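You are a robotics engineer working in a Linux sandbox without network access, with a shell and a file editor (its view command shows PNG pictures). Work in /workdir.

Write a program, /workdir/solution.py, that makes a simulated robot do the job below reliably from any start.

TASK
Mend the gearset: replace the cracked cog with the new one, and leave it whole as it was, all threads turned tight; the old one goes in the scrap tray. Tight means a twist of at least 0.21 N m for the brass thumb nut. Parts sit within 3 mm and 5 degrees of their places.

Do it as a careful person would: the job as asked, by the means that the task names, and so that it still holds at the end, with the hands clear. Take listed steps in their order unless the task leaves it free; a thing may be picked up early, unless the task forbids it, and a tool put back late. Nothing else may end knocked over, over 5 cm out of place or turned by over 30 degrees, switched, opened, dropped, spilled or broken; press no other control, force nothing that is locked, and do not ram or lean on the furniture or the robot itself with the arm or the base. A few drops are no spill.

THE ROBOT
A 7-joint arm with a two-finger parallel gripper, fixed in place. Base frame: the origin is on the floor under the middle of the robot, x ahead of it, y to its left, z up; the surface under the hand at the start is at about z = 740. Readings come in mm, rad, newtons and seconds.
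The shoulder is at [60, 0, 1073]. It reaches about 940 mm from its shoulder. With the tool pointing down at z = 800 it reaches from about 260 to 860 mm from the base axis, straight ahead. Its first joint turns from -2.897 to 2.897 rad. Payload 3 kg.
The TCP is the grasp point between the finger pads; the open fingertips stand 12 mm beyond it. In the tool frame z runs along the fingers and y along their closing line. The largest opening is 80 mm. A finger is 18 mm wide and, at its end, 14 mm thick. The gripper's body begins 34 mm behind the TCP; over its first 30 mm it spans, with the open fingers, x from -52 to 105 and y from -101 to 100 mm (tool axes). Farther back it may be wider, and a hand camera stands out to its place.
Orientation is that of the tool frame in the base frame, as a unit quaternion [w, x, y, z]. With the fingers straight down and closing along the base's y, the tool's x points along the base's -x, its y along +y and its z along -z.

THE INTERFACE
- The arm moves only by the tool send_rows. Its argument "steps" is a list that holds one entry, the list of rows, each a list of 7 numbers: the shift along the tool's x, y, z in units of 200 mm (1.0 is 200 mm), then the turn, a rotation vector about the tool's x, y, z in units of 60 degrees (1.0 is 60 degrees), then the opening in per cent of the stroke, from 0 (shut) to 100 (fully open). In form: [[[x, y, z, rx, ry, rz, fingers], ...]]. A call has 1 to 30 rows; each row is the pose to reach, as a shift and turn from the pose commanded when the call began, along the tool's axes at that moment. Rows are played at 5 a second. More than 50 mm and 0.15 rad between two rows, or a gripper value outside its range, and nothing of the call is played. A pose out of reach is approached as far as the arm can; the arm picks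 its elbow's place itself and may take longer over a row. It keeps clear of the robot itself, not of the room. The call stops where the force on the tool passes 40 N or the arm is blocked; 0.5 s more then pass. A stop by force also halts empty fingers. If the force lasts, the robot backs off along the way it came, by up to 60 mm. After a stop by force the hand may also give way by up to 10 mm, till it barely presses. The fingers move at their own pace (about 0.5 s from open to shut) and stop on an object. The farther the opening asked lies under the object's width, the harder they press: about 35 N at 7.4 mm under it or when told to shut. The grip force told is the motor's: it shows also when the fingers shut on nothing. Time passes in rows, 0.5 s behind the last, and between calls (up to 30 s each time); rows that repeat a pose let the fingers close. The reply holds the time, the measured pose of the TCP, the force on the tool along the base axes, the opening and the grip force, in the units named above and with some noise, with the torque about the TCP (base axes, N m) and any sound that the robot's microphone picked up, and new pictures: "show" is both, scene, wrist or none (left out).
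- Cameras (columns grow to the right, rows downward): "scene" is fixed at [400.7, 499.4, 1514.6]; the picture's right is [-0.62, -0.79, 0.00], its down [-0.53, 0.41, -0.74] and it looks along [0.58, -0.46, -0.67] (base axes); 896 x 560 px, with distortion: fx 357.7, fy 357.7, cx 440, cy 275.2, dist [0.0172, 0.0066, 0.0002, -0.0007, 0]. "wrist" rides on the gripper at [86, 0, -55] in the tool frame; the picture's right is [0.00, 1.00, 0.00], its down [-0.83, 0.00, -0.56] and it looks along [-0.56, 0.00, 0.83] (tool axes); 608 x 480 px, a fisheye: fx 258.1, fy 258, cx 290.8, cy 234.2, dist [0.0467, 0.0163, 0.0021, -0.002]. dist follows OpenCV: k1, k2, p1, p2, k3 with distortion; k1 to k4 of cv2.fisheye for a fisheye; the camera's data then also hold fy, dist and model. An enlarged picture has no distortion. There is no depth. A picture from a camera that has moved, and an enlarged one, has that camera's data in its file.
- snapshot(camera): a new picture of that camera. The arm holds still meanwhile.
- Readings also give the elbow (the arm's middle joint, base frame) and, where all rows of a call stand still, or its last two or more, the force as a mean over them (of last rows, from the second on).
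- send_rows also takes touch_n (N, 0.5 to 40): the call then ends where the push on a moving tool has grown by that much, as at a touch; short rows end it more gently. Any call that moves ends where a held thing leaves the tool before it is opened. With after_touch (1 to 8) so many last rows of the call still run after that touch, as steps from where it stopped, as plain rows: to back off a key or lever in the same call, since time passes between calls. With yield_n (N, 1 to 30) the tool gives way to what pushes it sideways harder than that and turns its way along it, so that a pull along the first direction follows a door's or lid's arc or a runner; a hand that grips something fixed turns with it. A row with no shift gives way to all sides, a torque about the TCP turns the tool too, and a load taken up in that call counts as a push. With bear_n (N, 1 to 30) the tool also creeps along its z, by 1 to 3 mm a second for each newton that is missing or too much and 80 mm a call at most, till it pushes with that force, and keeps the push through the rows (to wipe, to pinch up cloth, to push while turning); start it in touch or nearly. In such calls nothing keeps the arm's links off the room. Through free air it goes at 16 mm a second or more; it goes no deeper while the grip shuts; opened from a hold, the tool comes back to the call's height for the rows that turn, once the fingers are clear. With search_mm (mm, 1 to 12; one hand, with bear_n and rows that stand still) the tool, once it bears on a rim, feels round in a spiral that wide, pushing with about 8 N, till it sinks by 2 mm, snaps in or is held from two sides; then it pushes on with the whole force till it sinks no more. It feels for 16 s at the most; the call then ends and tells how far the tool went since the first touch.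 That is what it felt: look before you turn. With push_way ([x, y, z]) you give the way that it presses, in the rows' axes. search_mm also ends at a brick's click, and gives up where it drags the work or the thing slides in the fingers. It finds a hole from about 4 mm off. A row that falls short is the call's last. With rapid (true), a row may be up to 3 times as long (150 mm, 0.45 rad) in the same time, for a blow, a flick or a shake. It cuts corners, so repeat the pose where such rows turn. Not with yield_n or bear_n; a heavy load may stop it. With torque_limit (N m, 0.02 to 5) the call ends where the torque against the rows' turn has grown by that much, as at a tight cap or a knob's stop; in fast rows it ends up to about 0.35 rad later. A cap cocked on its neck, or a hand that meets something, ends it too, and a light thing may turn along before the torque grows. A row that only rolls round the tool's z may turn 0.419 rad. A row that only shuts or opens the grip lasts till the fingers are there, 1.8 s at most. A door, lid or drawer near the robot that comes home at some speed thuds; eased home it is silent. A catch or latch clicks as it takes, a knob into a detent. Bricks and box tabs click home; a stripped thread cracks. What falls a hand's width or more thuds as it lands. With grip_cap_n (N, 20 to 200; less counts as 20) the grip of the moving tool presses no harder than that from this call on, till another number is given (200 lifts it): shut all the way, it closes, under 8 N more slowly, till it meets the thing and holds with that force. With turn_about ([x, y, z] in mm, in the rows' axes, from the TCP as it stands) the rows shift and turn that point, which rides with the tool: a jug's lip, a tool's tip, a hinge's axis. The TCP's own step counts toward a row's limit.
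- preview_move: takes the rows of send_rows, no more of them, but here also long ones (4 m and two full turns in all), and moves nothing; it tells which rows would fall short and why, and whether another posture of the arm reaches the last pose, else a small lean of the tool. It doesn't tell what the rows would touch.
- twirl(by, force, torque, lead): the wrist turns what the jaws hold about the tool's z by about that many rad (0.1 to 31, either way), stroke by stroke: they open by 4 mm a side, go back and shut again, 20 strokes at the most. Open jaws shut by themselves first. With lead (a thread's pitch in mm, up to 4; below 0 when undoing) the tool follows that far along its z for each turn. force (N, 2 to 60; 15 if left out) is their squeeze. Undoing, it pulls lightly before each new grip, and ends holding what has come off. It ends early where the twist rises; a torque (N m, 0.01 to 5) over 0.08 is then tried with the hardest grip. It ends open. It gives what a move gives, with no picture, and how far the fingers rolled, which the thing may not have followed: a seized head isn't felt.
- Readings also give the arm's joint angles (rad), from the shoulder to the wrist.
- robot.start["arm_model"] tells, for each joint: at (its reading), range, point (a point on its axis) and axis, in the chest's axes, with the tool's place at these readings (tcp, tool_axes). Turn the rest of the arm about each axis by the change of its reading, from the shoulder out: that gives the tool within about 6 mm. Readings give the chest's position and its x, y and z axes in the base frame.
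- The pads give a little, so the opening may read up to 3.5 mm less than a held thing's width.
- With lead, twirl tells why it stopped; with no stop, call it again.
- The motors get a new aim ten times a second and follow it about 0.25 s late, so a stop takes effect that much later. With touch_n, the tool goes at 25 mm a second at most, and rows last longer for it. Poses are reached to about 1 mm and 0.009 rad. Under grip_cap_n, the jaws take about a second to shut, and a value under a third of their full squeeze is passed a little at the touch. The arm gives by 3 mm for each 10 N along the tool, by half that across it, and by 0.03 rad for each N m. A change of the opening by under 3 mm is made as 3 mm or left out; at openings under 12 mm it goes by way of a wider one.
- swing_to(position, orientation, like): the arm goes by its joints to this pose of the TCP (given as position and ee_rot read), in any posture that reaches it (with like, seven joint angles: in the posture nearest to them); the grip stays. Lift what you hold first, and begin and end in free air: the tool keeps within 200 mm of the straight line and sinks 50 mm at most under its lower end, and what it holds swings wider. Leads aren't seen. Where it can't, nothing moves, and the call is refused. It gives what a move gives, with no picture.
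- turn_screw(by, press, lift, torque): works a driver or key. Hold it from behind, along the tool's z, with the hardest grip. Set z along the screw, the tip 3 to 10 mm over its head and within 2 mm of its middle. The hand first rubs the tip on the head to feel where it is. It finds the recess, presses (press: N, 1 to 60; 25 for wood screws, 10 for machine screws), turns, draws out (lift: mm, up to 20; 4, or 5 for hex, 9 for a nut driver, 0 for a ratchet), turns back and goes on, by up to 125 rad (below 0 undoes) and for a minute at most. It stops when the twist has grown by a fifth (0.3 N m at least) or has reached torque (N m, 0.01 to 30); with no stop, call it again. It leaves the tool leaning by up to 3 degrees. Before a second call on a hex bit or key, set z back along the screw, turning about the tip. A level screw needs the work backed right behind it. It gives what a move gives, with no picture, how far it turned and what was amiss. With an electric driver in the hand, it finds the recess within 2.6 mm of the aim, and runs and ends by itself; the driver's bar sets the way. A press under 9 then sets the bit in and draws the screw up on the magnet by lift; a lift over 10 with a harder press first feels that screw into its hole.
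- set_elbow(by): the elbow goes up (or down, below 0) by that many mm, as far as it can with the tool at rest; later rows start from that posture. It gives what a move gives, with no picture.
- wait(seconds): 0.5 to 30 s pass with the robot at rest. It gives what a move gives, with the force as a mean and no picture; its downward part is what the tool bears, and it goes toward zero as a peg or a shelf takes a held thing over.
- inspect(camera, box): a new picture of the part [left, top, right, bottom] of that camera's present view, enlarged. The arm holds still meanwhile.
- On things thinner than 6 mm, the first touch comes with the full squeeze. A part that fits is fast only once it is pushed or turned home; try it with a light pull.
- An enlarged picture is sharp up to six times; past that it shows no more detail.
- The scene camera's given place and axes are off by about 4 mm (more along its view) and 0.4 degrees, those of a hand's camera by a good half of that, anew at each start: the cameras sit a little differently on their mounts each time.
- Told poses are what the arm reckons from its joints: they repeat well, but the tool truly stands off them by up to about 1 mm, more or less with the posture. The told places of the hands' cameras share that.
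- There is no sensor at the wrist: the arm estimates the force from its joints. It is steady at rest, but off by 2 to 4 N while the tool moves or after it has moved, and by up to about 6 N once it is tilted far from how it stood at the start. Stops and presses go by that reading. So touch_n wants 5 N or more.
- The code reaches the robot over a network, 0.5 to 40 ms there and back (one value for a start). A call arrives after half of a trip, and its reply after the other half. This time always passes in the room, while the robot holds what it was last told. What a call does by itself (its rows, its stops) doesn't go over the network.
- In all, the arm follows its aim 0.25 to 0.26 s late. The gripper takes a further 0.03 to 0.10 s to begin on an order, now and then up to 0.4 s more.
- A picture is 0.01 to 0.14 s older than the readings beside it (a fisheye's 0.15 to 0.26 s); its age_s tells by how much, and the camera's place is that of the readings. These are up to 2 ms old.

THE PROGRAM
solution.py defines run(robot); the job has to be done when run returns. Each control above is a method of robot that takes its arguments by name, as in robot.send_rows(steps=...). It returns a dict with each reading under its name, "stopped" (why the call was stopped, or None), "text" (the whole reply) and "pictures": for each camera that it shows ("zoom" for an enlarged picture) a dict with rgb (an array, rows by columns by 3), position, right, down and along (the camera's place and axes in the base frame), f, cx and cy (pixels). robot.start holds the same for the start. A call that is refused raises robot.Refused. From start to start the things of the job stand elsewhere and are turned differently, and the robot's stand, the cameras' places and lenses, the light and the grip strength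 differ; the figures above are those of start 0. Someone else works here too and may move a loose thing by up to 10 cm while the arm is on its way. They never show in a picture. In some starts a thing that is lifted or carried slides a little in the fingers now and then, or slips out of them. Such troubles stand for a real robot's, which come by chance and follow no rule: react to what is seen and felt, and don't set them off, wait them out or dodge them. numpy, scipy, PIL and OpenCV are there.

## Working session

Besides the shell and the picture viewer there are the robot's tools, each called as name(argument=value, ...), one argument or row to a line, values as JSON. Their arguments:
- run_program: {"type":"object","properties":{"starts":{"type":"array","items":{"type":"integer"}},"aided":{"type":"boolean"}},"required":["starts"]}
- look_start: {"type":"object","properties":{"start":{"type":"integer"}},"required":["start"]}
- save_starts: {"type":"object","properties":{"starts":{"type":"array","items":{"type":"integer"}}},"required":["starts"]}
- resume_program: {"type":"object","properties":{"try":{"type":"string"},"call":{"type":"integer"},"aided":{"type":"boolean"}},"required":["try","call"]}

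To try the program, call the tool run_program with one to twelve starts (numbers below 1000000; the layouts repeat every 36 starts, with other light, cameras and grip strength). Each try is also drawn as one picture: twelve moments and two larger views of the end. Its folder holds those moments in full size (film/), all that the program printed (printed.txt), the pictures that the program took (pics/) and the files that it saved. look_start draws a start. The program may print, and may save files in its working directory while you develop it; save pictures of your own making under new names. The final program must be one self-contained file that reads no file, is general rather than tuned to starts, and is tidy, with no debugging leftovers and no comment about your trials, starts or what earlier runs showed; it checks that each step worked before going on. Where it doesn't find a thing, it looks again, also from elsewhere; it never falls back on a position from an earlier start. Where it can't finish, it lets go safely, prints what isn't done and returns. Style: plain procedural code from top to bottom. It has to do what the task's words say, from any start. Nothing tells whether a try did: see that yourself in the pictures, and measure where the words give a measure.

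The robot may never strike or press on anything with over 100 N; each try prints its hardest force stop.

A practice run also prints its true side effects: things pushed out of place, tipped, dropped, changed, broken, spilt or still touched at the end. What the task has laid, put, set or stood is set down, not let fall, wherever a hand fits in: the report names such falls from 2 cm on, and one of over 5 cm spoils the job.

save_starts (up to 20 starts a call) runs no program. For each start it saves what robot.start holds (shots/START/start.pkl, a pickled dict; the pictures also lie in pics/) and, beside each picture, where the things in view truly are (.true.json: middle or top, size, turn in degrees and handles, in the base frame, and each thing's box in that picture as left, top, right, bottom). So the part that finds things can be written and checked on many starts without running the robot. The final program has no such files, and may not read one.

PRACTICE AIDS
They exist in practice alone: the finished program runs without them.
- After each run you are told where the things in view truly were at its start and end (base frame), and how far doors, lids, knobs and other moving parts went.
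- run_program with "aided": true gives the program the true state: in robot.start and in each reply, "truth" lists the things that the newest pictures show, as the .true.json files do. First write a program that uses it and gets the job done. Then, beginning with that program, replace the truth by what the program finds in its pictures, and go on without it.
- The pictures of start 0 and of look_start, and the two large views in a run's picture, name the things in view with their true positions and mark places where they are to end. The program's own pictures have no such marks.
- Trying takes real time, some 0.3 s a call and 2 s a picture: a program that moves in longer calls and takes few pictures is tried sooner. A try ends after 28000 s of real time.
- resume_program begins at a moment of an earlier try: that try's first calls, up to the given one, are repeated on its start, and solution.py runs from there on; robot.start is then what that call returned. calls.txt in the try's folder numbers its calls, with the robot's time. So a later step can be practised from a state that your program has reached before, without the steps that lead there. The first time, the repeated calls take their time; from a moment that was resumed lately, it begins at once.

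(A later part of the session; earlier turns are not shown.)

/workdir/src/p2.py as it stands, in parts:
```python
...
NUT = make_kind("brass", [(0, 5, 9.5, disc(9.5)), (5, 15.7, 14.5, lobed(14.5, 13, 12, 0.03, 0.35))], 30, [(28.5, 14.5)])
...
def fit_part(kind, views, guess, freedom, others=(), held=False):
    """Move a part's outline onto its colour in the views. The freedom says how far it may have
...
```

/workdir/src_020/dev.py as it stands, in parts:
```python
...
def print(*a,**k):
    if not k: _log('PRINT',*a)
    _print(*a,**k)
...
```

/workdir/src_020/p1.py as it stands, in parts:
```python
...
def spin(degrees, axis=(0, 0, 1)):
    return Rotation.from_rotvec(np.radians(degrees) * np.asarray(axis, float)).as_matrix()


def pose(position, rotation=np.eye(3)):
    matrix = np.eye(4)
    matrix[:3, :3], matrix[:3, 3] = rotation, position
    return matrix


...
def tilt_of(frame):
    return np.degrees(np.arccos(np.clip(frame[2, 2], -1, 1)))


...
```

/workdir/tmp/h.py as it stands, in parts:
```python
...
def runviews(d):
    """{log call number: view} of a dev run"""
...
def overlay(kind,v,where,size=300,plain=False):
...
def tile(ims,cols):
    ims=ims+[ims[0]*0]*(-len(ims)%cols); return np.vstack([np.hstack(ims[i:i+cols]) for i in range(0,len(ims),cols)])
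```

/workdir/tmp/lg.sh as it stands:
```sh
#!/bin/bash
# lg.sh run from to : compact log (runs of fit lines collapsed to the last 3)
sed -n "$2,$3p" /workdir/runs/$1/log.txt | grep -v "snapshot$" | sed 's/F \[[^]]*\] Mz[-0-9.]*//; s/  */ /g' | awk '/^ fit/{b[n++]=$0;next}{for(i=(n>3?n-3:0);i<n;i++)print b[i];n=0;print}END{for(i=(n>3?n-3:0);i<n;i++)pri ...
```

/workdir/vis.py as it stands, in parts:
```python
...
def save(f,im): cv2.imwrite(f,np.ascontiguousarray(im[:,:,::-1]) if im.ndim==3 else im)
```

run_program(
  starts=[17,3,18,26,10,16],
  aided=true,
)

```text
start 17: the program ran to its end; ended at 1521 s after 421 calls; force stops 0; side effects: none; picture: runs/021_start17/film.png
truly, at the start (base frame, mm): ring gear middle [382.0, 658.0, 762.0], turned -45.0 degrees; sun gear middle [382.0, 658.0, 792.0], turned -45.0 degrees; cog middle [69.0, 846.0, 756.0], turned 95.0 degrees; cog middle [424.0, 646.0, 770.0], turned -15.0 degrees; cog middle [370.0, 700.0, 770.0], turned 105.0 degrees; clear guard middle [382.0, 658.0, 801.0], turned -45.0 degrees; brass thumb nut middle [308.0, 731.0, 803.0], turned -45.0 degrees; brass thumb nut middle [455.0, 584.0, 803.0], turned -45.0 degrees; red hand knob middle [382.0, 658.0, 823.0], turned -45.0 degrees; cracked cog middle [351.0, 626.0, 770.0], turned -135.0 degrees; scrap tray top [666.0, 508.0, 744.0], turned -73.0 degrees
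truly, at the end (base frame, mm): ring gear middle [382.0, 657.0, 762.0], turned -45.0 degrees; sun gear middle [382.0, 658.0, 792.0], turned -44.0 degrees; cog middle [351.0, 626.0, 770.0], turned -155.0 degrees; cog middle [371.0, 700.0, 770.0], turned 105.0 degrees; clear guard middle [382.0, 658.0, 801.0], turned -45.0 degrees; brass thumb nut middle [308.0, 731.0, 803.0], turned -100.0 degrees; brass thumb nut middle [455.0, 584.0, 803.0], turned -70.0 degrees; red hand knob middle [382.0, 658.0, 823.0], turned -46.0 degrees; cracked cog middle [667.0, 507.0, 760.0], turned 170.0 degrees; scrap tray top [666.0, 508.0, 744.0], turned -73.0 degrees; leaflet middle [518.0, 849.0, 873.0], turned -50.0 degrees; scrap tray middle [666.0, 508.0, 755.0], turned -73.0 degrees
Again: the arm fell short of its aim: None.
Again: the arm fell short of its aim: None.
Again: the arm fell short of its aim: None.
Again: the arm fell short of its aim: None.
Again: the arm fell short of its aim: None.
Again: the arm fell short of its aim: None.
Again: the arm fell short of its aim: None.
Stopped: a step went wrong too often. Not done: press the knob on.
calls 421 sim 1520.5

start 3: the program ran to its end; ended at 527 s after 93 calls; force stops 0; side effects: none; picture: runs/021_start3/film.png
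truly, at the start (base frame, mm): ring gear middle [685.0, 145.0, 762.0], turned -90.0 degrees; sun gear middle [685.0, 145.0, 792.0], turned -90.0 degrees; cog middle [696.0, 428.0, 756.0], turned -77.0 degrees; cog middle [707.0, 107.0, 770.0], turned -60.0 degrees; cog middle [707.0, 183.0, 770.0], turned 60.0 degrees; clear guard middle [685.0, 145.0, 801.0], turned -90.0 degrees; brass thumb nut middle [685.0, 249.0, 803.0], turned -90.0 degrees; brass thumb nut middle [685.0, 41.0, 803.0], turned -90.0 degrees; red hand knob middle [685.0, 145.0, 823.0], turned -90.0 degrees; cracked cog middle [641.0, 145.0, 770.0], turned -180.0 degrees; scrap tray top [735.0, -130.0, 744.0], turned -121.0 degrees; scrap tray middle [735.0, -130.0, 755.0], turned -121.0 degrees
truly, at the end (base frame, mm): ring gear middle [685.0, 145.0, 762.0], turned -90.0 degrees; sun gear middle [685.0, 145.0, 792.0], turned -90.0 degrees; cog middle [696.0, 428.0, 756.0], turned -77.0 degrees; cog middle [707.0, 107.0, 770.0], turned -60.0 degrees; cog middle [707.0, 183.0, 770.0], turned 60.0 degrees; clear guard middle [685.0, 145.0, 801.0], turned -90.0 degrees; brass thumb nut middle [501.0, 321.0, 748.0], turned -61.0 degrees; brass thumb nut middle [687.0, -74.0, 748.0], turned -152.0 degrees; red hand knob middle [581.0, 369.0, 748.0], turned -60.0 degrees; cracked cog middle [641.0, 145.0, 770.0], turned -180.0 degrees; scrap tray top [735.0, -130.0, 744.0], turned -121.0 degrees; scrap tray middle [735.0, -130.0, 755.0], turned -121.0 degrees; leaflet middle [919.0, 196.0, 873.0], turned -95.0 degrees
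Again: the nut left the fingers.
Stopped: the hand cannot get at the nut. Not done: undo the second nut; lift off the guard; tell which cog is cracked; put the cracked cog in the scrap tray; fit the new cog; put the guard back; tighten the first nut; tighten the second nut; press the knob on.
calls 93 sim 526.6

start 18: the program ran to its end; ended at 1473 s after 412 calls; force stops 0; side effects: none; picture: runs/021_start18/film.png
truly, at the start (base frame, mm): ring gear middle [685.0, 245.0, 762.0], turned -90.0 degrees; sun gear middle [685.0, 245.0, 792.0], turned -90.0 degrees; cog middle [725.0, 462.0, 756.0], turned 74.0 degrees; cog middle [707.0, 207.0, 770.0], turned -60.0 degrees; cog middle [707.0, 283.0, 770.0], turned 60.0 degrees; clear guard middle [685.0, 245.0, 801.0], turned -90.0 degrees; brass thumb nut middle [685.0, 349.0, 803.0], turned -90.0 degrees; brass thumb nut middle [685.0, 141.0, 803.0], turned -90.0 degrees; red hand knob middle [685.0, 245.0, 823.0], turned -90.0 degrees; cracked cog middle [641.0, 245.0, 770.0], turned 180.0 degrees; scrap tray top [817.0, -44.0, 744.0], turned -97.0 degrees; scrap tray middle [817.0, -44.0, 755.0], turned -97.0 degrees
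truly, at the end (base frame, mm): ring gear middle [685.0, 245.0, 762.0], turned -90.0 degrees; sun gear middle [685.0, 245.0, 792.0], turned -88.0 degrees; cog middle [641.0, 245.0, 770.0], turned 60.0 degrees; cog middle [707.0, 207.0, 770.0], turned -61.0 degrees; cog middle [707.0, 283.0, 770.0], turned 60.0 degrees; clear guard middle [685.0, 245.0, 801.0], turned -90.0 degrees; brass thumb nut middle [685.0, 349.0, 803.0], turned -113.0 degrees; brass thumb nut middle [685.0, 141.0, 803.0], turned -115.0 degrees; red hand knob middle [685.0, 245.0, 823.0], turned -89.0 degrees; cracked cog middle [818.0, -45.0, 760.0], turned 147.0 degrees; scrap tray top [817.0, -44.0, 744.0], turned -97.0 degrees; leaflet middle [915.0, 297.0, 873.0], turned -95.0 degrees; scrap tray middle [817.0, -44.0, 755.0], turned -97.0 degrees
Again: the arm fell short of its aim: None.
Again: the arm fell short of its aim: None.
Again: the arm fell short of its aim: None.
Again: the knob left the fingers.
Again: the arm fell short of its aim: None.
Again: the arm fell short of its aim: None.
Again: the arm fell short of its aim: None.
Stopped: a step went wrong too often. Not done: press the knob on.
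calls 412 sim 1472.8

start 26: the program ran to its end; ended at 1311 s after 414 calls; force stops 0; side effects: none; picture: runs/021_start26/film.png
truly, at the start (base frame, mm): ring gear middle [382.0, 658.0, 762.0], turned -45.0 degrees; sun gear middle [382.0, 658.0, 792.0], turned -45.0 degrees; cog middle [145.0, 823.0, 756.0], turned -105.0 degrees; cog middle [424.0, 646.0, 770.0], turned -15.0 degrees; cog middle [370.0, 700.0, 770.0], turned 105.0 degrees; clear guard middle [382.0, 658.0, 801.0], turned -45.0 degrees; brass thumb nut middle [308.0, 731.0, 803.0], turned -45.0 degrees; brass thumb nut middle [455.0, 584.0, 803.0], turned -45.0 degrees; red hand knob middle [382.0, 658.0, 823.0], turned -45.0 degrees; cracked cog middle [351.0, 627.0, 770.0], turned -135.0 degrees; scrap tray top [653.0, 431.0, 744.0], turned -29.0 degrees
truly, at the end (base frame, mm): ring gear middle [382.0, 657.0, 762.0], turned -45.0 degrees; sun gear middle [382.0, 658.0, 792.0], turned -46.0 degrees; cog middle [351.0, 627.0, 770.0], turned -114.0 degrees; cog middle [370.0, 701.0, 770.0], turned 106.0 degrees; clear guard middle [382.0, 658.0, 801.0], turned -45.0 degrees; brass thumb nut middle [308.0, 731.0, 803.0], turned 111.0 degrees; brass thumb nut middle [455.0, 584.0, 803.0], turned 80.0 degrees; red hand knob middle [382.0, 658.0, 823.0], turned -45.0 degrees; cracked cog middle [653.0, 430.0, 760.0], turned -148.0 degrees; leaflet middle [513.0, 869.0, 873.0], turned -47.0 degrees; scrap tray middle [653.0, 431.0, 755.0], turned -29.0 degrees
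Again: the arm fell short of its aim: None.
Again: the arm fell short of its aim: None.
Again: the arm fell short of its aim: None.
Again: the arm fell short of its aim: None.
Again: the arm fell short of its aim: None.
Again: the arm fell short of its aim: None.
Again: the arm fell short of its aim: None.
Stopped: a step went wrong too often. Not done: press the knob on.
calls 414 sim 1311.0

start 10: the program ran to its end; ended at 1907 s after 482 calls; force stops 0; side effects: none; picture: runs/021_start10/film.png
truly, at the start (base frame, mm): ring gear middle [453.0, 658.0, 762.0], turned -45.0 degrees; sun gear middle [453.0, 658.0, 792.0], turned -45.0 degrees; cog middle [346.0, 569.0, 756.0], turned 46.0 degrees; cog middle [495.0, 646.0, 770.0], turned -15.0 degrees; cog middle [441.0, 700.0, 770.0], turned 105.0 degrees; clear guard middle [453.0, 658.0, 801.0], turned -45.0 degrees; brass thumb nut middle [379.0, 731.0, 803.0], turned -45.0 degrees; brass thumb nut middle [526.0, 584.0, 803.0], turned -45.0 degrees; red hand knob middle [453.0, 658.0, 823.0], turned -45.0 degrees; cracked cog middle [421.0, 626.0, 770.0], turned -135.0 degrees; scrap tray top [601.0, 438.0, 744.0], turned -37.0 degrees
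truly, at the end (base frame, mm): ring gear middle [453.0, 657.0, 762.0], turned -45.0 degrees; sun gear middle [453.0, 658.0, 792.0], turned -43.0 degrees; cog middle [421.0, 626.0, 770.0], turned 43.0 degrees; cog middle [441.0, 700.0, 770.0], turned 105.0 degrees; clear guard middle [453.0, 657.0, 801.0], turned -45.0 degrees; brass thumb nut middle [379.0, 731.0, 803.0], turned -107.0 degrees; brass thumb nut middle [526.0, 584.0, 803.0], turned 113.0 degrees; red hand knob middle [453.0, 658.0, 823.0], turned -46.0 degrees; cracked cog middle [601.0, 438.0, 760.0], turned -145.0 degrees; scrap tray top [601.0, 438.0, 744.0], turned -37.0 degrees; leaflet middle [632.0, 784.0, 873.0], turned -43.0 degrees; scrap tray middle [601.0, 438.0, 755.0], turned -37.0 degrees
Again: the guard is not down on its seat.
Again: the nut is not down tight.
Again: the arm fell short of its aim: None.
Again: the arm fell short of its aim: None.
Again: the arm fell short of its aim: None.
Again: the arm fell short of its aim: None.
Again: the arm fell short of its aim: None.
Again: the arm fell short of its aim: None.
Again: the arm fell short of its aim: None.
Stopped: a step went wrong too often. Not done: press the knob on.
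calls 482 sim 1906.9

start 16: the program ran to its end; ended at 547 s after 122 calls; force stops 0; side effects: none; picture: runs/021_start16/film.png
truly, at the start (base frame, mm): ring gear middle [295.0, 665.0, 762.0], turned -180.0 degrees; sun gear middle [295.0, 665.0, 792.0], turned -180.0 degrees; cog middle [562.0, 548.0, 756.0], turned 18.0 degrees; cog middle [257.0, 643.0, 770.0], turned -150.0 degrees; cog middle [333.0, 643.0, 770.0], turned -30.0 degrees; clear guard middle [295.0, 665.0, 801.0], turned 180.0 degrees; brass thumb nut middle [399.0, 665.0, 803.0], turned -180.0 degrees; brass thumb nut middle [191.0, 665.0, 803.0], turned -180.0 degrees; red hand knob middle [295.0, 665.0, 823.0], turned -180.0 degrees; cracked cog middle [295.0, 709.0, 770.0], turned 90.0 degrees; scrap tray top [65.0, 637.0, 744.0], turned -148.0 degrees; leaflet middle [286.0, 436.0, 873.0], turned -179.0 degrees
truly, at the end (base frame, mm): ring gear middle [295.0, 665.0, 762.0], turned -180.0 degrees; sun gear middle [295.0, 665.0, 792.0], turned -180.0 degrees; cog middle [562.0, 548.0, 756.0], turned 18.0 degrees; cog middle [257.0, 643.0, 770.0], turned -150.0 degrees; cog middle [333.0, 643.0, 770.0], turned -30.0 degrees; clear guard middle [-82.0, 441.0, 751.0], turned 166.0 degrees; brass thumb nut middle [751.0, 369.0, 748.0], turned 133.0 degrees; brass thumb nut middle [-42.0, 745.0, 748.0], turned -98.0 degrees; red hand knob middle [-105.0, 674.0, 748.0], turned -137.0 degrees; cracked cog middle [64.0, 637.0, 760.0], turned 60.0 degrees; scrap tray top [65.0, 637.0, 744.0], turned -148.0 degrees; scrap tray middle [65.0, 637.0, 755.0], turned -148.0 degrees; leaflet middle [284.0, 437.0, 873.0], turned -179.0 degrees
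Stopped: the hand cannot get at the new cog. Not done: fit the new cog; put the guard back; tighten the first nut; tighten the second nut; press the knob on.
calls 122 sim 546.7
```

```bash
cd /workdir; n=$(grep -n "PRINT" runs/021_start17/log.txt | head -1 | cut -d: -f1); tmp/lg.sh 021_start17 $((n-22)) $((n+25)) 200; echo; tail -32 runs/021_start3/log.txt > tmp/l.txt; tmp/lg.sh 021_start3 75 200; echo; tmp/lg.sh 021_start16 125 200
```

```text
#210 t1189 <genexpr>>twirl 2 [454.3 584.1 810.2 -0.1 0.1 127. ] w43.1 
#211 t1201 <genexpr>>twirl twirl {'force': 30, 'lead': np.float64(1.25), 'by': 31, 'torque': 0.35} [454.5 585. 810.3 -0.1 0.1 123.5] w44.0 the twist at the wrist rose to the torque asked for fingers r
#212 t1202 <genexpr>>twirl 2 [454.3 583.5 810.2 -0.1 0.1 123.5] w44.0 
#213 t1203 screw_on 3 [454. 583.6 860.3 -0.1 0.1 123.5] w44.0 
 fit NUT x1 [454.7 583.5 795. ] tilt0/0 yaw-39.8 a=0.98 0.9s err[-0.3 -0.5 0. ] dyaw0.2 tilt0
#216 t1211 reach_for>travel 22 [500.4 451.4 831.5 0. -0. -14.1] w65.1 
#217 t1213 reach_for>travel 2 [499.9 452.9 803.5 0. -0. -14.1] w65.1 
 fit KNOB x1 [499.8 452.2 740. ] tilt0/0 yaw-50.6 a=0.96 0.7s err[-1.2 -0.8 0. ] dyaw0.4 tilt0
#220 t1215 take>reach_for 2 [499.4 451.8 784. 0. -0. -14.6] w65.1 
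#221 t1218 reach_for>lower 13 {'touch_n': 7} [500. 452.7 753.2 0. -0. -14.6] w65.1 
#222 t1220 hold>set_fingers 1 [500. 452.7 753.2 0. -0. -14.6] w50.2 g44 
#223 t1221 take>lift 4 [500.1 452.4 773.2 0. -0. -14.6] w50.2 g44 
#224 t1225 hover_over>travel 16 [381.1 656.9 860.2 0.2 -0.1 -9.3] w50.2 g44 
 fit KNOB/held x1 [ 0. -0. 13.3] tilt180/-78 yaw-144.0 a=0.92 0.3s err[-0.7 -0.1 -0.1] dyaw0.7 tilt0 TRUE[-0.7 0.2 5.2]
#227 t1227 press_on_knob>bring_to 2 [380. 656.3 849. -0.2 0. -8.8] w50.2 g44 
#228 t1230 bring_to>lower 10 {'touch_n': 7} [381.5 657.8 828.8 0. -0. -9.2] w50.2 g44 stopped in row 10: the force on the tool changed by as much as was asked; the commanded po
#229 t1233 press_on_knob 12 {'bear_n': 24} [381.3 658. 827.7 0.2 -0.1 -9.3] w50.2 g44 heard: snap
#230 t1235 let_go>set_fingers 1 [381.2 658. 827.7 -0.1 0. -9.3] w63.2 
#231 t1236 press_on_knob>let_go 3 [381.3 656.7 862.8 0. -0. -9.3] w63.2 
PRINT Again: the arm fell short of its aim: None.
#232 t1237 back_off>set_fingers 1 [381.4 656.6 862.8 0. -0. -9.3] w75.3 
#233 t1238 back_off 2 [381.7 656.3 875.7 -0.1 0. -9.3] w75.3 
#234 t1239 reach_for>travel 4 [380.6 656.8 878.9 -0.1 0. -9.3] w65.1 
#235 t1240 take>reach_for 2 [380.4 656.7 858.2 0.2 -0. -8.8] w65.1 
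#236 t1243 reach_for>lower 12 {'touch_n': 7} [380.7 657. 828.3 0.1 -0. -9.4] w65.1 
#237 t1244 hold>set_fingers 1 [380.7 657.1 828.3 0.1 -0. -9.4] w50.2 g45 
#238 t1246 take>lift 4 [380.6 656.8 853.1 0.1 -0. -9.4] w50.2 g44 heard: pop
#239 t1249 hover_over>travel 14 [223.3 531.6 787.3 -0. 0.3 12.9] w50.2 g44 
 fit KNOB/held x1 [-0.1 -0. 14.2] tilt180/85 yaw-144.3 a=0.96 0.2s err[-0.6 -0.3 -0.5] dyaw1.2 tilt0 TRUE[-0.8 0.1 5.7]
#242 t1251 park>set_down 2 [221.8 531.6 777. 0. -0.2 13.1] w50.2 g44 
#243 t1254 set_down>lower 14 {'touch_n': 6} [222.8 531.5 753.9 0. -0.2 13.1] w50.2 g44 stopped in row 12: the force on the tool changed by as much as was asked; the commanded po
#244 t1255 let_go>set_fingers 1 [222.8 531.6 753.9 0. -0.2 13.1] w63.2 
#245 t1256 set_down>let_go 3 [222.9 531.5 803.6 0. -0.2 13. ] w63.2 
 fit KNOB x1 [222.8 530.9 740. ] tilt0/0 yaw-23.2 a=0.96 0.9s err[-1.2 -1.1 0. ] dyaw-0.2 tilt0
#248 t1260 reach_for>travel 4 [223.1 531.4 804.5 0.2 0.3 12.6] w66.3 
 fit KNOB x1 [223. 530.9 740. ] tilt0/0 yaw-24.1 a=0.97 0.8s err[-1. -1.1 0. ] dyaw-1.1 tilt0
#251 t1263 take>reach_for 2 [222.7 530.7 782.9 -0.5 -0. 12.1] w66.3 
#252 t1266 reach_for>lower 12 {'touch_n': 7} [222.8 530.7 753.5 0. -0.2 12.1] w66.3 
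#253 t1267 hold>set_fingers 1 [222.7 530.7 753.2 -0.1 -0.2 11.6] w50.5 g44 
#254 t1268 take>lift 4 [223.1 530.8 773.8 -0.1 -0.2 11.6] w50.5 g44 
#255 t1272 hover_over>travel 15 [380. 656.6 859.9 0.2 -0.1 -9.3] w50.5 g44 

#80 t478 views_round>travel 21 [604.8 -54.3 910.4 0.2 0.1 -65.6] w80.0 
 fit NUT x2 [687.8 -75.4 735.2] tilt0/0 yaw-66.1 a=0.86 0.6s err[ 0.8 -1.4 -4.8] dyaw-4.1 tilt180
#83 t482 views_round>travel 7 [675.6 -48.6 815.5 0. 0.3 -66.7] w80.0 
#86 t488 views_round>travel 21 [669.9 -99.3 814.8 -0.3 0. 52.9] w80.0 
#89 t494 views_round>travel 21 [717.1 -78.7 815. 0.1 -0.1 173.3] w80.0 
 fit NUT x3 [679.8 -77.7 752.2] tilt131/20 yaw-17.5 a=0.81 1.9s err[-1.6 -1.6 -1.1] dyaw14.5 tilt180
 fit NUT x3 [679.1 -75.6 752.3] tilt131/4 yaw-93.5 a=0.82 1.6s err[-1.8 -1.2 -0.9] dyaw-1.5 tilt180
 fit NUT x3 [678.9 -74.7 752.6] tilt131/-3 yaw-100.1 a=0.83 1.7s err[-2.1 -1. -0.6] dyaw-8.1 tilt180
PRINT Stopped: the hand cannot get at the nut. Not done: undo the second nut; lift off the guard; tell which cog is cracked; put the cracked cog in the scrap tray; fit th
#92 t526 back_off>set_fingers 1 [717. -78.6 815.1 0.1 -0.1 173.2] w80.0 
#93 t527 give_up>back_off 3 [717.4 -79.1 876.3 0.1 -0.1 173.2] w80.0 
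```

```bash
cd /workdir; grep -h -A4 "bear_n': 24" runs/021_start17/log.txt runs/015_start9/log.txt | head -24 | cut -c1-200; echo; tail -n 40 runs/021_start16/log.txt | cut -c1-200
```

```text
#229 t1233 press_on_knob 12 {'bear_n': 24} [381.3 658.  827.7   0.2  -0.1  -9.3] F [-5.1 -7.4 23.7] Mz0.16 w50.2 g44  heard: snap
#230 t1235 let_go>set_fingers 1  [381.2 658.  827.7  -0.1   0.   -9.3] F [-0.4  1.2 -1.9] Mz0.15 w63.2 
#231 t1236 press_on_knob>let_go 3  [381.3 656.7 862.8   0.   -0.   -9.3] F [-0.6  2.1 -2.2] Mz0.02 w63.2 
PRINT Again: the arm fell short of its aim: None.
#232 t1237 back_off>set_fingers 1  [381.4 656.6 862.8   0.   -0.   -9.3] F [-0.7  2.  -2.1] Mz0.01 w75.3 
--
#260 t1280 press_on_knob 12 {'bear_n': 24} [380.9 658.1 827.6   0.1  -0.2  -9.3] F [-4.1 -4.5 24.7] Mz0.01 w50.5 g44  heard: snap
#261 t1281 let_go>set_fingers 1  [381.  658.2 827.6  -0.1  -0.1  -9.3] F [-0.8  1.8 -1.8] Mz0.04 w63.5 
#262 t1282 press_on_knob>let_go 3  [380.  656.2 861.6  -0.1  -0.1  -9.3] F [-1.5  1.8 -1.7] Mz0.11 w63.5 
PRINT Again: the arm fell short of its aim: None.
#263 t1283 back_off>set_fingers 1  [380.1 656.2 861.7   0.    0.5  -9.3] F [-1.4  1.5 -1.6] Mz0.18 w75.3 
--
#291 t1326 press_on_knob 12 {'bear_n': 24} [381.8 657.9 828.4   0.2  -0.2  -9.8] F [-5.4 -7.  23.4] Mz0.12 w50.2 g44  heard: snap
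#292 t1328 let_go>set_fingers 1  [381.8 657.9 828.4  -0.   -0.2  -9.8] F [-0.7  1.7 -2.1] Mz0.13 w63.2 
#293 t1329 press_on_knob>let_go 3  [381.3 657.1 863.   -0.   -0.2  -9.8] F [ 0.1  1.6 -2.1] Mz0.10 w63.2 
PRINT Again: the arm fell short of its aim: None.
#294 t1330 back_off>set_fingers 1  [381.3 657.2 863.   -0.   -0.2  -9.8] F [ 0.1  1.6 -2.1] Mz0.10 w75.3 
--
#322 t1373 press_on_knob 12 {'bear_n': 24} [381.3 657.9 827.8   0.2  -0.1  -8.5] F [-5.4 -7.3 24.1] Mz0.06 w50.2 g44  heard: snap
#323 t1375 let_go>set_fingers 1  [381.2 658.  827.8  -0.2   0.   -8.5] F [-1.3  1.7 -1.2] Mz0.26 w63.2 
#324 t1376 press_on_knob>let_go 3  [380.5 656.7 862.8  -0.2   0.   -8.5] F [-0.7  1.9 -0.8] Mz0.13 w63.2 
PRINT Again: the arm fell short of its aim: None.
#325 t1377 back_off>set_fingers 1  [380.5 656.7 862.8  -0.2   0.   -8.5] F [-0.9  1.8 -0.8] Mz0.14 w75.0 
--

#86 t487 reach_for>lower 13 {'touch_n': 7} [294.5 666.3 809.9   0.1   0.2 270.2] F [ 0.9 -0.1 -0.8] Mz0.28 w53.9 
#87 t488 hold>set_fingers 1  [294.7 666.2 809.7   0.1   0.2 270.2] F [ 0.8 -0.1  0.2] Mz0.28 w37.7 g36 
#88 t490 take>lift 9  [294.4 665.3 858.7   0.1   0.2 270.2] F [ 0.3 -0.1 -4.1] Mz-0.05 w37.7 g35 
#89 t496 hover_over>travel 22  [-81.2 441.9 879.3  -0.3  -0.1 257.9] F [ 0.6 -1.1 -4.8] Mz0.07 w37.7 g35 
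#90 t497 hover_over>travel 5  [-81.8 442.1 795.1   0.3  -0.2 257.5] F [ 0.  -0.5 -2.1] Mz0.21 w37.7 g34 
#92 snapshot
    fit GUARD/held x1 [-0.1  0.  24.9] tilt180/-71 yaw-89.9 a=0.94 0.2s err[-0.7  1.1 -0.2] dyaw1.4 tilt0 TRUE[-1.   0.9 13.2]
#93 t500 park>set_down 2  [-81.6 442.  787.    0.    0.3 258. ] F [-0.1 -1.7 -2.2] Mz0.29 w37.7 g35 
#94 t502 set_down>lower 13 {'touch_n': 6} [-82.  442.  764.3   0.    0.2 258. ] F [ 0.5  1.2 -1.3] Mz0.20 w37.7 g35 stopped in row 12: the force on the tool changed by as much as was asked; the comman
#95 t504 let_go>set_fingers 1  [-82.  442.  764.3   0.    0.2 258. ] F [ 0.7  0.3 -1.5] Mz0.20 w51.6 
#96 t505 set_down>let_go 3  [-81.8 441.3 813.7  -0.2  -0.1 258. ] F [0.3 0.6 0. ] Mz0.05 w51.6 
#98 snapshot
    fit GUARD x1 [-82.4 441.3 740. ] tilt0/0 yaw167.9 a=0.95 0.3s err[-0.4  0.3  0.5] dyaw1.9 tilt0
    ears 167.89 -> 166.46 True
#99 t510 view_of_cogs>travel 15  [266.  583.9 876.9   0.   -0.  250.7] F [-0.3  2.3 -2. ] Mz-0.08 w51.6 
#101 snapshot
#102 t514 view_of_cogs>travel 12  [209.9 650.5 876.5  -0.1   0.1 190.6] F [ 1.5 -0.4 -2.4] Mz0.04 w51.6 
#104 snapshot
    fit COG x1 [293.6 710.8 754. ] tilt0/0 yaw-179.8 a=0.87 0.8s err[-1.4  1.8  0. ] dyaw-9.8 tilt0
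    fit COG x1 [255.1 643.7 754. ] tilt0/0 yaw180.0 a=0.93 0.8s err[-1.9  0.7  0. ] dyaw10.0 tilt0
    fit COG x1 [333.  643.6 754. ] tilt0/0 yaw178.7 a=0.93 0.7s err[-0.   0.6  0. ] dyaw8.7 tilt0
#105 t522 reach_for>travel 15  [293.9 710.  834.1   0.1   0.1 119.3] F [ 0.9 -1.3  0. ] Mz0.10 w39.7 
#106 t523 take>reach_for 2  [294.5 710.6 813.9   0.1  -0.2 119.7] F [ 1.5  0.8 -1.2] Mz0.18 w39.7 
#107 t526 reach_for>lower 12 {'touch_n': 7} [293.8 710.2 784.1   0.1  -0.2 119.7] F [ 1.2 -0.1 -0.4] Mz0.25 w39.7 
#108 t527 hold>set_fingers 1  [293.6 710.2 783.7   0.   -0.  119.7] F [ 1.  -0.7 -1.2] Mz0.19 w23.2 g35 
#109 t529 take>lift 9  [293.5 709.6 834.7   0.   -0.  119.7] F [-0.5 -0.1 -1.7] Mz0.19 w23.2 g35 
#110 t534 hover_over>travel 16  [ 63.8 639.  817.6  -0.1  -0.1  89.6] F [-0.2 -0.4 -2.2] Mz0.11 w23.2 g35 
#112 snapshot
    fit COG/held x1 [ 0.2 -0.  29.4] tilt180/-26 yaw-59.4 a=0.93 0.4s err[-1.1  0.6  0.2] dyaw9.0 tilt0 TRUE[ 0.8 -1.1 13.6]
#114 snapshot
    fit TRAY x1 [ 62.9 638.7 740. ] tilt0/0 yaw-147.7 a=0.98 0.3s err[-2.1  1.7  0. ] dyaw0.3 tilt0
#115 t537 scrap_old_cog>set_down 2  [ 64.4 638.1 794.8   0.2   0.2  90.1] F [-1.1  2.9 -0.5] Mz0.08 w23.2 g35 
#116 t540 set_down>lower 13 {'touch_n': 6} [ 64.  639.6 773.8   0.2   0.2  90.1] F [-0.4  0.4 -0.4] Mz0.10 w23.2 g35 stopped in row 11: the force on the tool changed by as much as was asked; the comma
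#117 t541 let_go>set_fingers 1  [ 63.7 638.6 773.7   0.2   0.2  90.1] F [ 0.2  1.4 -1.6] Mz0.02 w37.1 
#118 t542 set_down>let_go 3  [ 63.2 638.4 824.2   0.   -0.2  90.1] F [ 1.2  0.6 -1.9] Mz-0.02 w37.1 
#120 snapshot
    fit COG x1 [ 63.1 640.3 744. ] tilt0/0 yaw-33.1 a=0.73 0.7s err[-0.9  3.3  0. ] dyaw6.9 tilt0
PRINT Stopped: the hand cannot get at the new cog. Not done: fit the new cog; put the guard back; tighten the first nut; tighten the second nut; press the knob on.
#121 t546 back_off>set_fingers 1  [ 63.3 638.5 824.    0.   -0.2  90.1] F [ 1.1  0.6 -1.9] Mz-0.02 w49.3 
#122 t547 give_up>back_off 3  [ 63.6 638.3 875.1   0.1  -0.1  90.1] F [-0.6 -0.6 -1.8] Mz0.09 w49.3 
```

View /workdir/runs/021_start16/film.png

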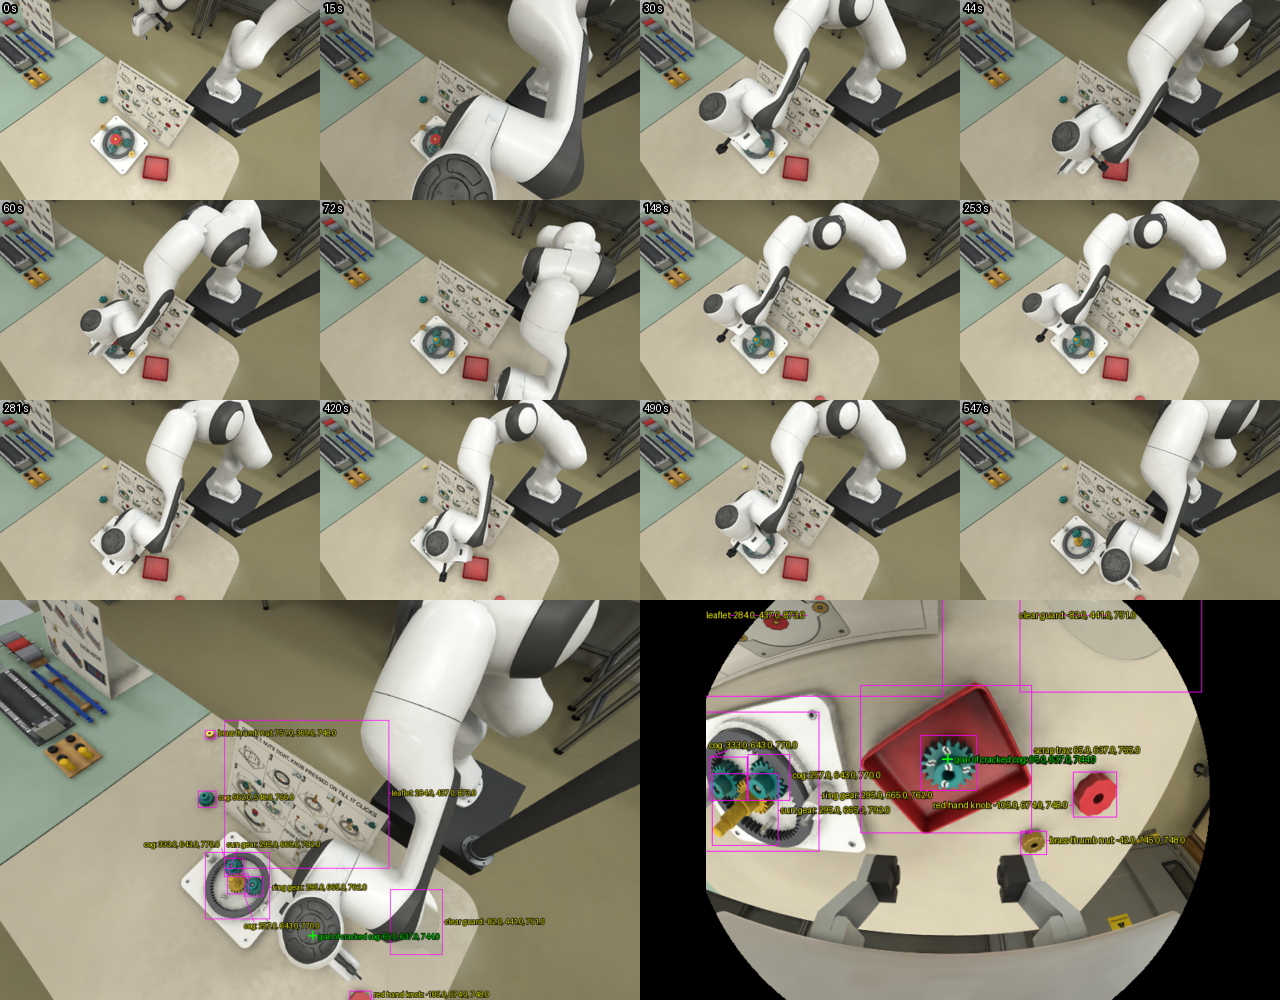

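```bash
cd /workdir; cat > tmp/a.py <<'E'
exec(open('/workdir/tmp/h.py').read())
V,idx=runviews('021_start3'); print(list(idx))
vs=[V(n) for n in list(idx)[-3:]]
from PIL import Image
ims=[]
w=pose([687.7,-74.3,755.7],spin(180,(1,0,0)))
p,a=fit_part(NUT,vs,w,[10,10,10,20,20,180]); print(a,tilt_of(p),p[:3,3])
for v in vs: ims+=[overlay(NUT,v,p,330,True),overlay(NUT,v,p,330)]
Image.fromarray(tile(ims[::2]+ims[1::2],3)).save('/workdir/tmp/o.png')
E
python3 tmp/a.py; grep -A32 "^#9[01] snap" runs/021_start3/log.txt | cut -c1-120 | head -8; grep -n -B12 -A14 "PRINT Again: the guard\|PRINT Again: the nut is" runs/021_start10/log.txt | cut -c1-230 | sed 's/Mz[-0-9.]*//; s/  */ /g' | grep -v snapshot | head -70
```

```text
[4, 8, 12, 15, 18, 21, 24, 27, 30, 38, 44, 57, 63, 79, 82, 85, 88, 91]
0.7997830802603036 143.23207923738403 [680.74 -73.25 754.25]
#91 snapshot
    fit NUT x3 [687.8 -76.5 735.7] tilt10/125 yaw-62.9 a=0.77 2.1s err[ 0.1 -1.4 -4.4] dyaw-0.9 tilt180
    fit NUT x3 [681.7 -73.  754.4] tilt148/-22 yaw69.5 a=0.79 1.8s err[-1.3 -0.7 -0.4] dyaw11.5 tilt180
    fit NUT x3 [688.6 -72.3 736.7] tilt22/-122 yaw-54.8 a=0.74 1.8s err[ 0.  -0.8 -3.9] dyaw7.2 tilt180
    fit NUT x3 [685.8 -75.2 735.5] tilt8/-3 yaw-69.2 a=0.76 1.8s err[-0.1 -1.2 -4.5] dyaw-7.2 tilt180
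    fit NUT x3 [687.1 -75.8 735.3] tilt3/97 yaw-63.3 a=0.78 1.8s err[ 0.1 -1.4 -4.7] dyaw-1.3 tilt180
    fit NUT x3 [687.  -76.2 735.4] tilt6/90 yaw-64.9 a=0.77 1.9s err[-0.  -1.4 -4.6] dyaw-2.9 tilt180
    fit NUT x3 [688.2 -78.1 737.1] tilt24/115 yaw-63.9 a=0.75 1.9s err[-0.1 -1.2 -3.6] dyaw-1.9 tilt180
135-#136 t571 reach_for>lower 12 {'touch_n': 7} [354. 381.1 760.4 0.1 -0.1 202.1] F [ 0.3 -1.2 1.3] w54.0 
136-#137 t572 hold>set_fingers 1 [354. 381. 760.5 0.2 0.3 202.1] F [-0.2 0.6 0.9] w37.8 g42 
137-#138 t573 take>lift 4 [353.7 380.7 780.4 0.2 0.3 202.1] F [-1.1 0.1 -3.1] w37.8 g43 
138-#139 t578 hover_over>travel 18 [450.8 658.2 866.5 -0.3 0.1 224.5] F [ 0.1 -0.6 -1.4] w37.8 g42 
140- fit GUARD/held x1 [ 0.4 0.1 20.4] tilt180/-124 yaw89.8 a=0.94 0.2s err[-0.9 0.4 -1.2] dyaw-0.3 tilt0 TRUE[0.8 1. 7.7]
141-#142 t580 put_on>bring_to 2 [451.7 658.4 856.3 0.3 0.1 225. ] F [ 0.1 0.5 -1. ] w37.8 g42 
142-#143 t585 bring_to>lower 20 {'touch_n': 7} [451.9 657.4 809.4 0.1 0.1 224.5] F [-0.3 0.1 0.9] w37.8 g42 stopped in row 20: the force on the tool changed by as much as was asked; the commanded po
143-#144 t585 let_go>set_fingers 1 [452. 657.4 809.4 0.1 0.1 224.5] F [0. 0.3 0.7] w51.6 
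144-#145 t586 put_on>let_go 3 [451.4 657.6 859.5 -0.1 0.1 224.5] F [ 1.5 1.1 -0.4] w51.6 
146- fit GUARD x1 [452.2 657.5 787.1] tilt0/0 yaw-45.2 a=0.94 0.3s err[-1.8 -0.5 -2.4] dyaw-0.2 tilt0
147:PRINT Again: the guard is not down on its seat.
148-#148 t589 back_off>set_fingers 1 [451.3 657.6 859.3 -0.1 0.1 224.6] F [ 1.5 1.1 -0.4] w63.7 
149-#149 t590 back_off 2 [450.9 657.9 876.3 -0.1 0.1 224.5] F [0.8 0. 0.2] w63.7 
150-#150 t594 views_round>travel 19 [452.6 657.3 909.6 0.2 0. 119.3] F [-0.5 0.3 0.2] w79.7 
152-#153 t600 views_round>travel 21 [452.1 657.3 909.8 0.1 -0.2 -0.9] F [ 0.5 -0.3 0.2] w79.7 
154-#156 t603 search>overview 6 [ 449.1 652.9 1090.2 -0.2 0.2 -0.9] F [0.9 0.2 0.3] w79.7 
155-#157 t605 search>overview 10 [ 413.2 593.1 1090.2 0.3 -0.2 59.3] F [0.7 1. 0.4] w79.7 
157-#160 t611 search>overview 22 [ 187.7 662.7 1089.7 -0. -0.3 211. ] F [ 0.9 -1.3 0. ] w79.7 
158-#161 t614 search>overview 9 [ 105.8 689.1 1090.1 0. 0.2 266.2] F [1.4 0.1 0. ] w79.7 
160-#164 t617 search>overview 10 [ 413.1 592.9 1090.2 -0.1 0.2 239.3] F [-1. 0.2 -0.2] w79.7 
--
222-#223 t780 <genexpr>>twirl 2 [378.8 731.3 813.1 -0.1 0. -36. ] F [-1.1 0.5 0.3] w44.0 
223-#224 t841 <genexpr>>twirl twirl {'force': 30, 'lead': np.float64(1.25), 'by': 31, 'torque': 0.35} [378.3 730.9 811. -0.5 0. -37. ] F [-0.6 1.2 0.2] w44.0 fingers rolled: 15.708
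224-#225 t842 <genexpr>>twirl 2 [378.2 731.1 809.6 0. 0.1 -37. ] F [-0.1 0.7 1.1] w44.0 
225-#226 t906 <genexpr>>twirl twirl {'force': 30, 'lead': np.float64(1.25), 'by': 31, 'torque': 0.35} [377.5 731.3 809.1 0.1 -0.3 207.7] F [-0.6 -0.9 0.1] w43.7 fingers rolled: 9.233
226-#227 t907 <genexpr>>twirl 2 [378.2 731.2 809.5 0.2 0.2 207.7] F [-0.5 1. -1.5] w43.7 
227-#228 t967 <genexpr>>twirl twirl {'force': 30, 'lead': np.float64(1.25), 'by': 31, 'torque': 0.35} [378.9 730.6 812.3 0.6 0.3 -69.3] F [-0.8 0.6 0.2] w44.8 fingers rolled: 5.236
228-#229 t968 <genexpr>>twirl 2 [378.9 730.6 812.3 0.6 0.3 -69.3] F [-0.8 0.6 0.1] w41.9 
229-#230 t998 <genexpr>>twirl twirl {'force': 30, 'lead': np.float64(1.25), 'by': 31, 'torque': 0.32} [378.9 730.6 812.2 0.6 0.3 -69.2] F [-1.8 0.3 1.4] w28.9 g25 the arm has no room for the strokes fingers rolled: 0
230-#231 t1030 <genexpr>>twirl twirl {'force': 30, 'lead': np.float64(1.25), 'by': 31, 'torque': 0.3} [378.9 730.6 812.1 0.5 0.3 -69.1] F [-1.5 0.5 1.5] w28.9 g25 the arm has no room for the strokes fingers rolled: 0
231-#232 t1032 screw_on 3 [378.3 730.7 862.4 0.5 0.3 -69.1] F [ 1. 0.7 -1.3] w42.9 
233- fit NUT x1 [379.3 731.8 795.8] tilt0/0 yaw-40.6 a=0.96 0.9s err[0.3 0.8 0.8] dyaw0.4 tilt0
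234:PRINT Again: the nut is not down tight.
235-#235 t1034 back_off>set_fingers 1 [378.3 730.6 862.3 0.5 0.3 -69.1] F [ 1.1 0.6 -1.4] w54.8 
236-#236 t1035 back_off 2 [378.4 730.5 875.2 0.5 0.3 -69.1] F [ 0.5 1. -0.4] w54.8 
237-#237 t1039 reach_for>travel 13 [378.8 731.9 860.7 0.1 -0.1 0. ] F [0.9 0.3 0.6] w44.8 
238-#238 t1040 screw_on>reach_for 2 [378.5 731.2 838.8 -0.1 0. -0.1] F [ 0.4 -0.3 -0.4] w44.8 
239-#239 t1043 reach_for>lower 12 {'touch_n': 7} [378.5 732.1 809. -0.1 0. -0.1] F [ 0.1 -0.5 -0.2] w44.8 
240-#240 t1108 <genexpr>>twirl twirl {'force': 30, 'lead': np.float64(1.25), 'by': 31, 'torque': 0.35} [378.7 730.9 812.4 -0.1 0. -39. ] F [ 1. 0.4 -1. ] w44.8 fingers rolled: 13.265
241-#241 t1109 <genexpr>>twirl 2 [378.7 731.8 808.9 -0.1 0. -39. ] F [ 1. -0.6 0.1] w41.6 
242-#242 t1178 <genexpr>>twirl twirl {'force': 30, 'lead': np.float64(1.25), 'by': 31, 'torque': 0.35} [375.9 731.1 812.5 -0.3 -0. -37.7] F [-0.3 0.6 -0.3] w44.6 fingers rolled: 15.708
243-#243 t1178 <genexpr>>twirl 2 [379.4 731.9 810.1 0.3 -0.1 -37.7] F [0.1 1.6 0.2] w41.6 
244-#244 t1247 <genexpr>>twirl twirl {'force': 30, 'lead': np.float64(1.25), 'by': 31, 'torque': 0.35} [378.1 731. 814.2 -0.4 -0.5 -37.4] F [ 0.3 0.5 -0.7] w44.6 fingers rolled: 15.708
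245-#245 t1248 <genexpr>>twirl 2 [378.7 731.8 809.3 0.1 0.1 -37.4] F [ 0.3 -0.1 0.4] w41.6 
246-#246 t1312 <genexpr>>twirl twirl {'force': 30, 'lead': np.float64(1.25), 'by': 31, 'torque': 0.35} [376.7 730.9 812.8 -0.1 -0.2 -35.9] F [ 1.7 1. -0.4] w44.3 fingers rolled: 15.708
247-#247 t1313 <genexpr>>twirl 2 [378.2 732.3 809.4 -0. 0.4 -35.9] F [ 1. -0.2 -0.4] w41.3 
248-#248 t1387 <genexpr>>twirl twirl {'force': 30, 'lead': np.float64(1.25), 'by': 31, 'torque': 0.32} [377.8 731. 813.3 -0.2 0.4 89. ] F [ 1.2 0.4 -1.2] w44.0 fingers rolled: 13.596
```

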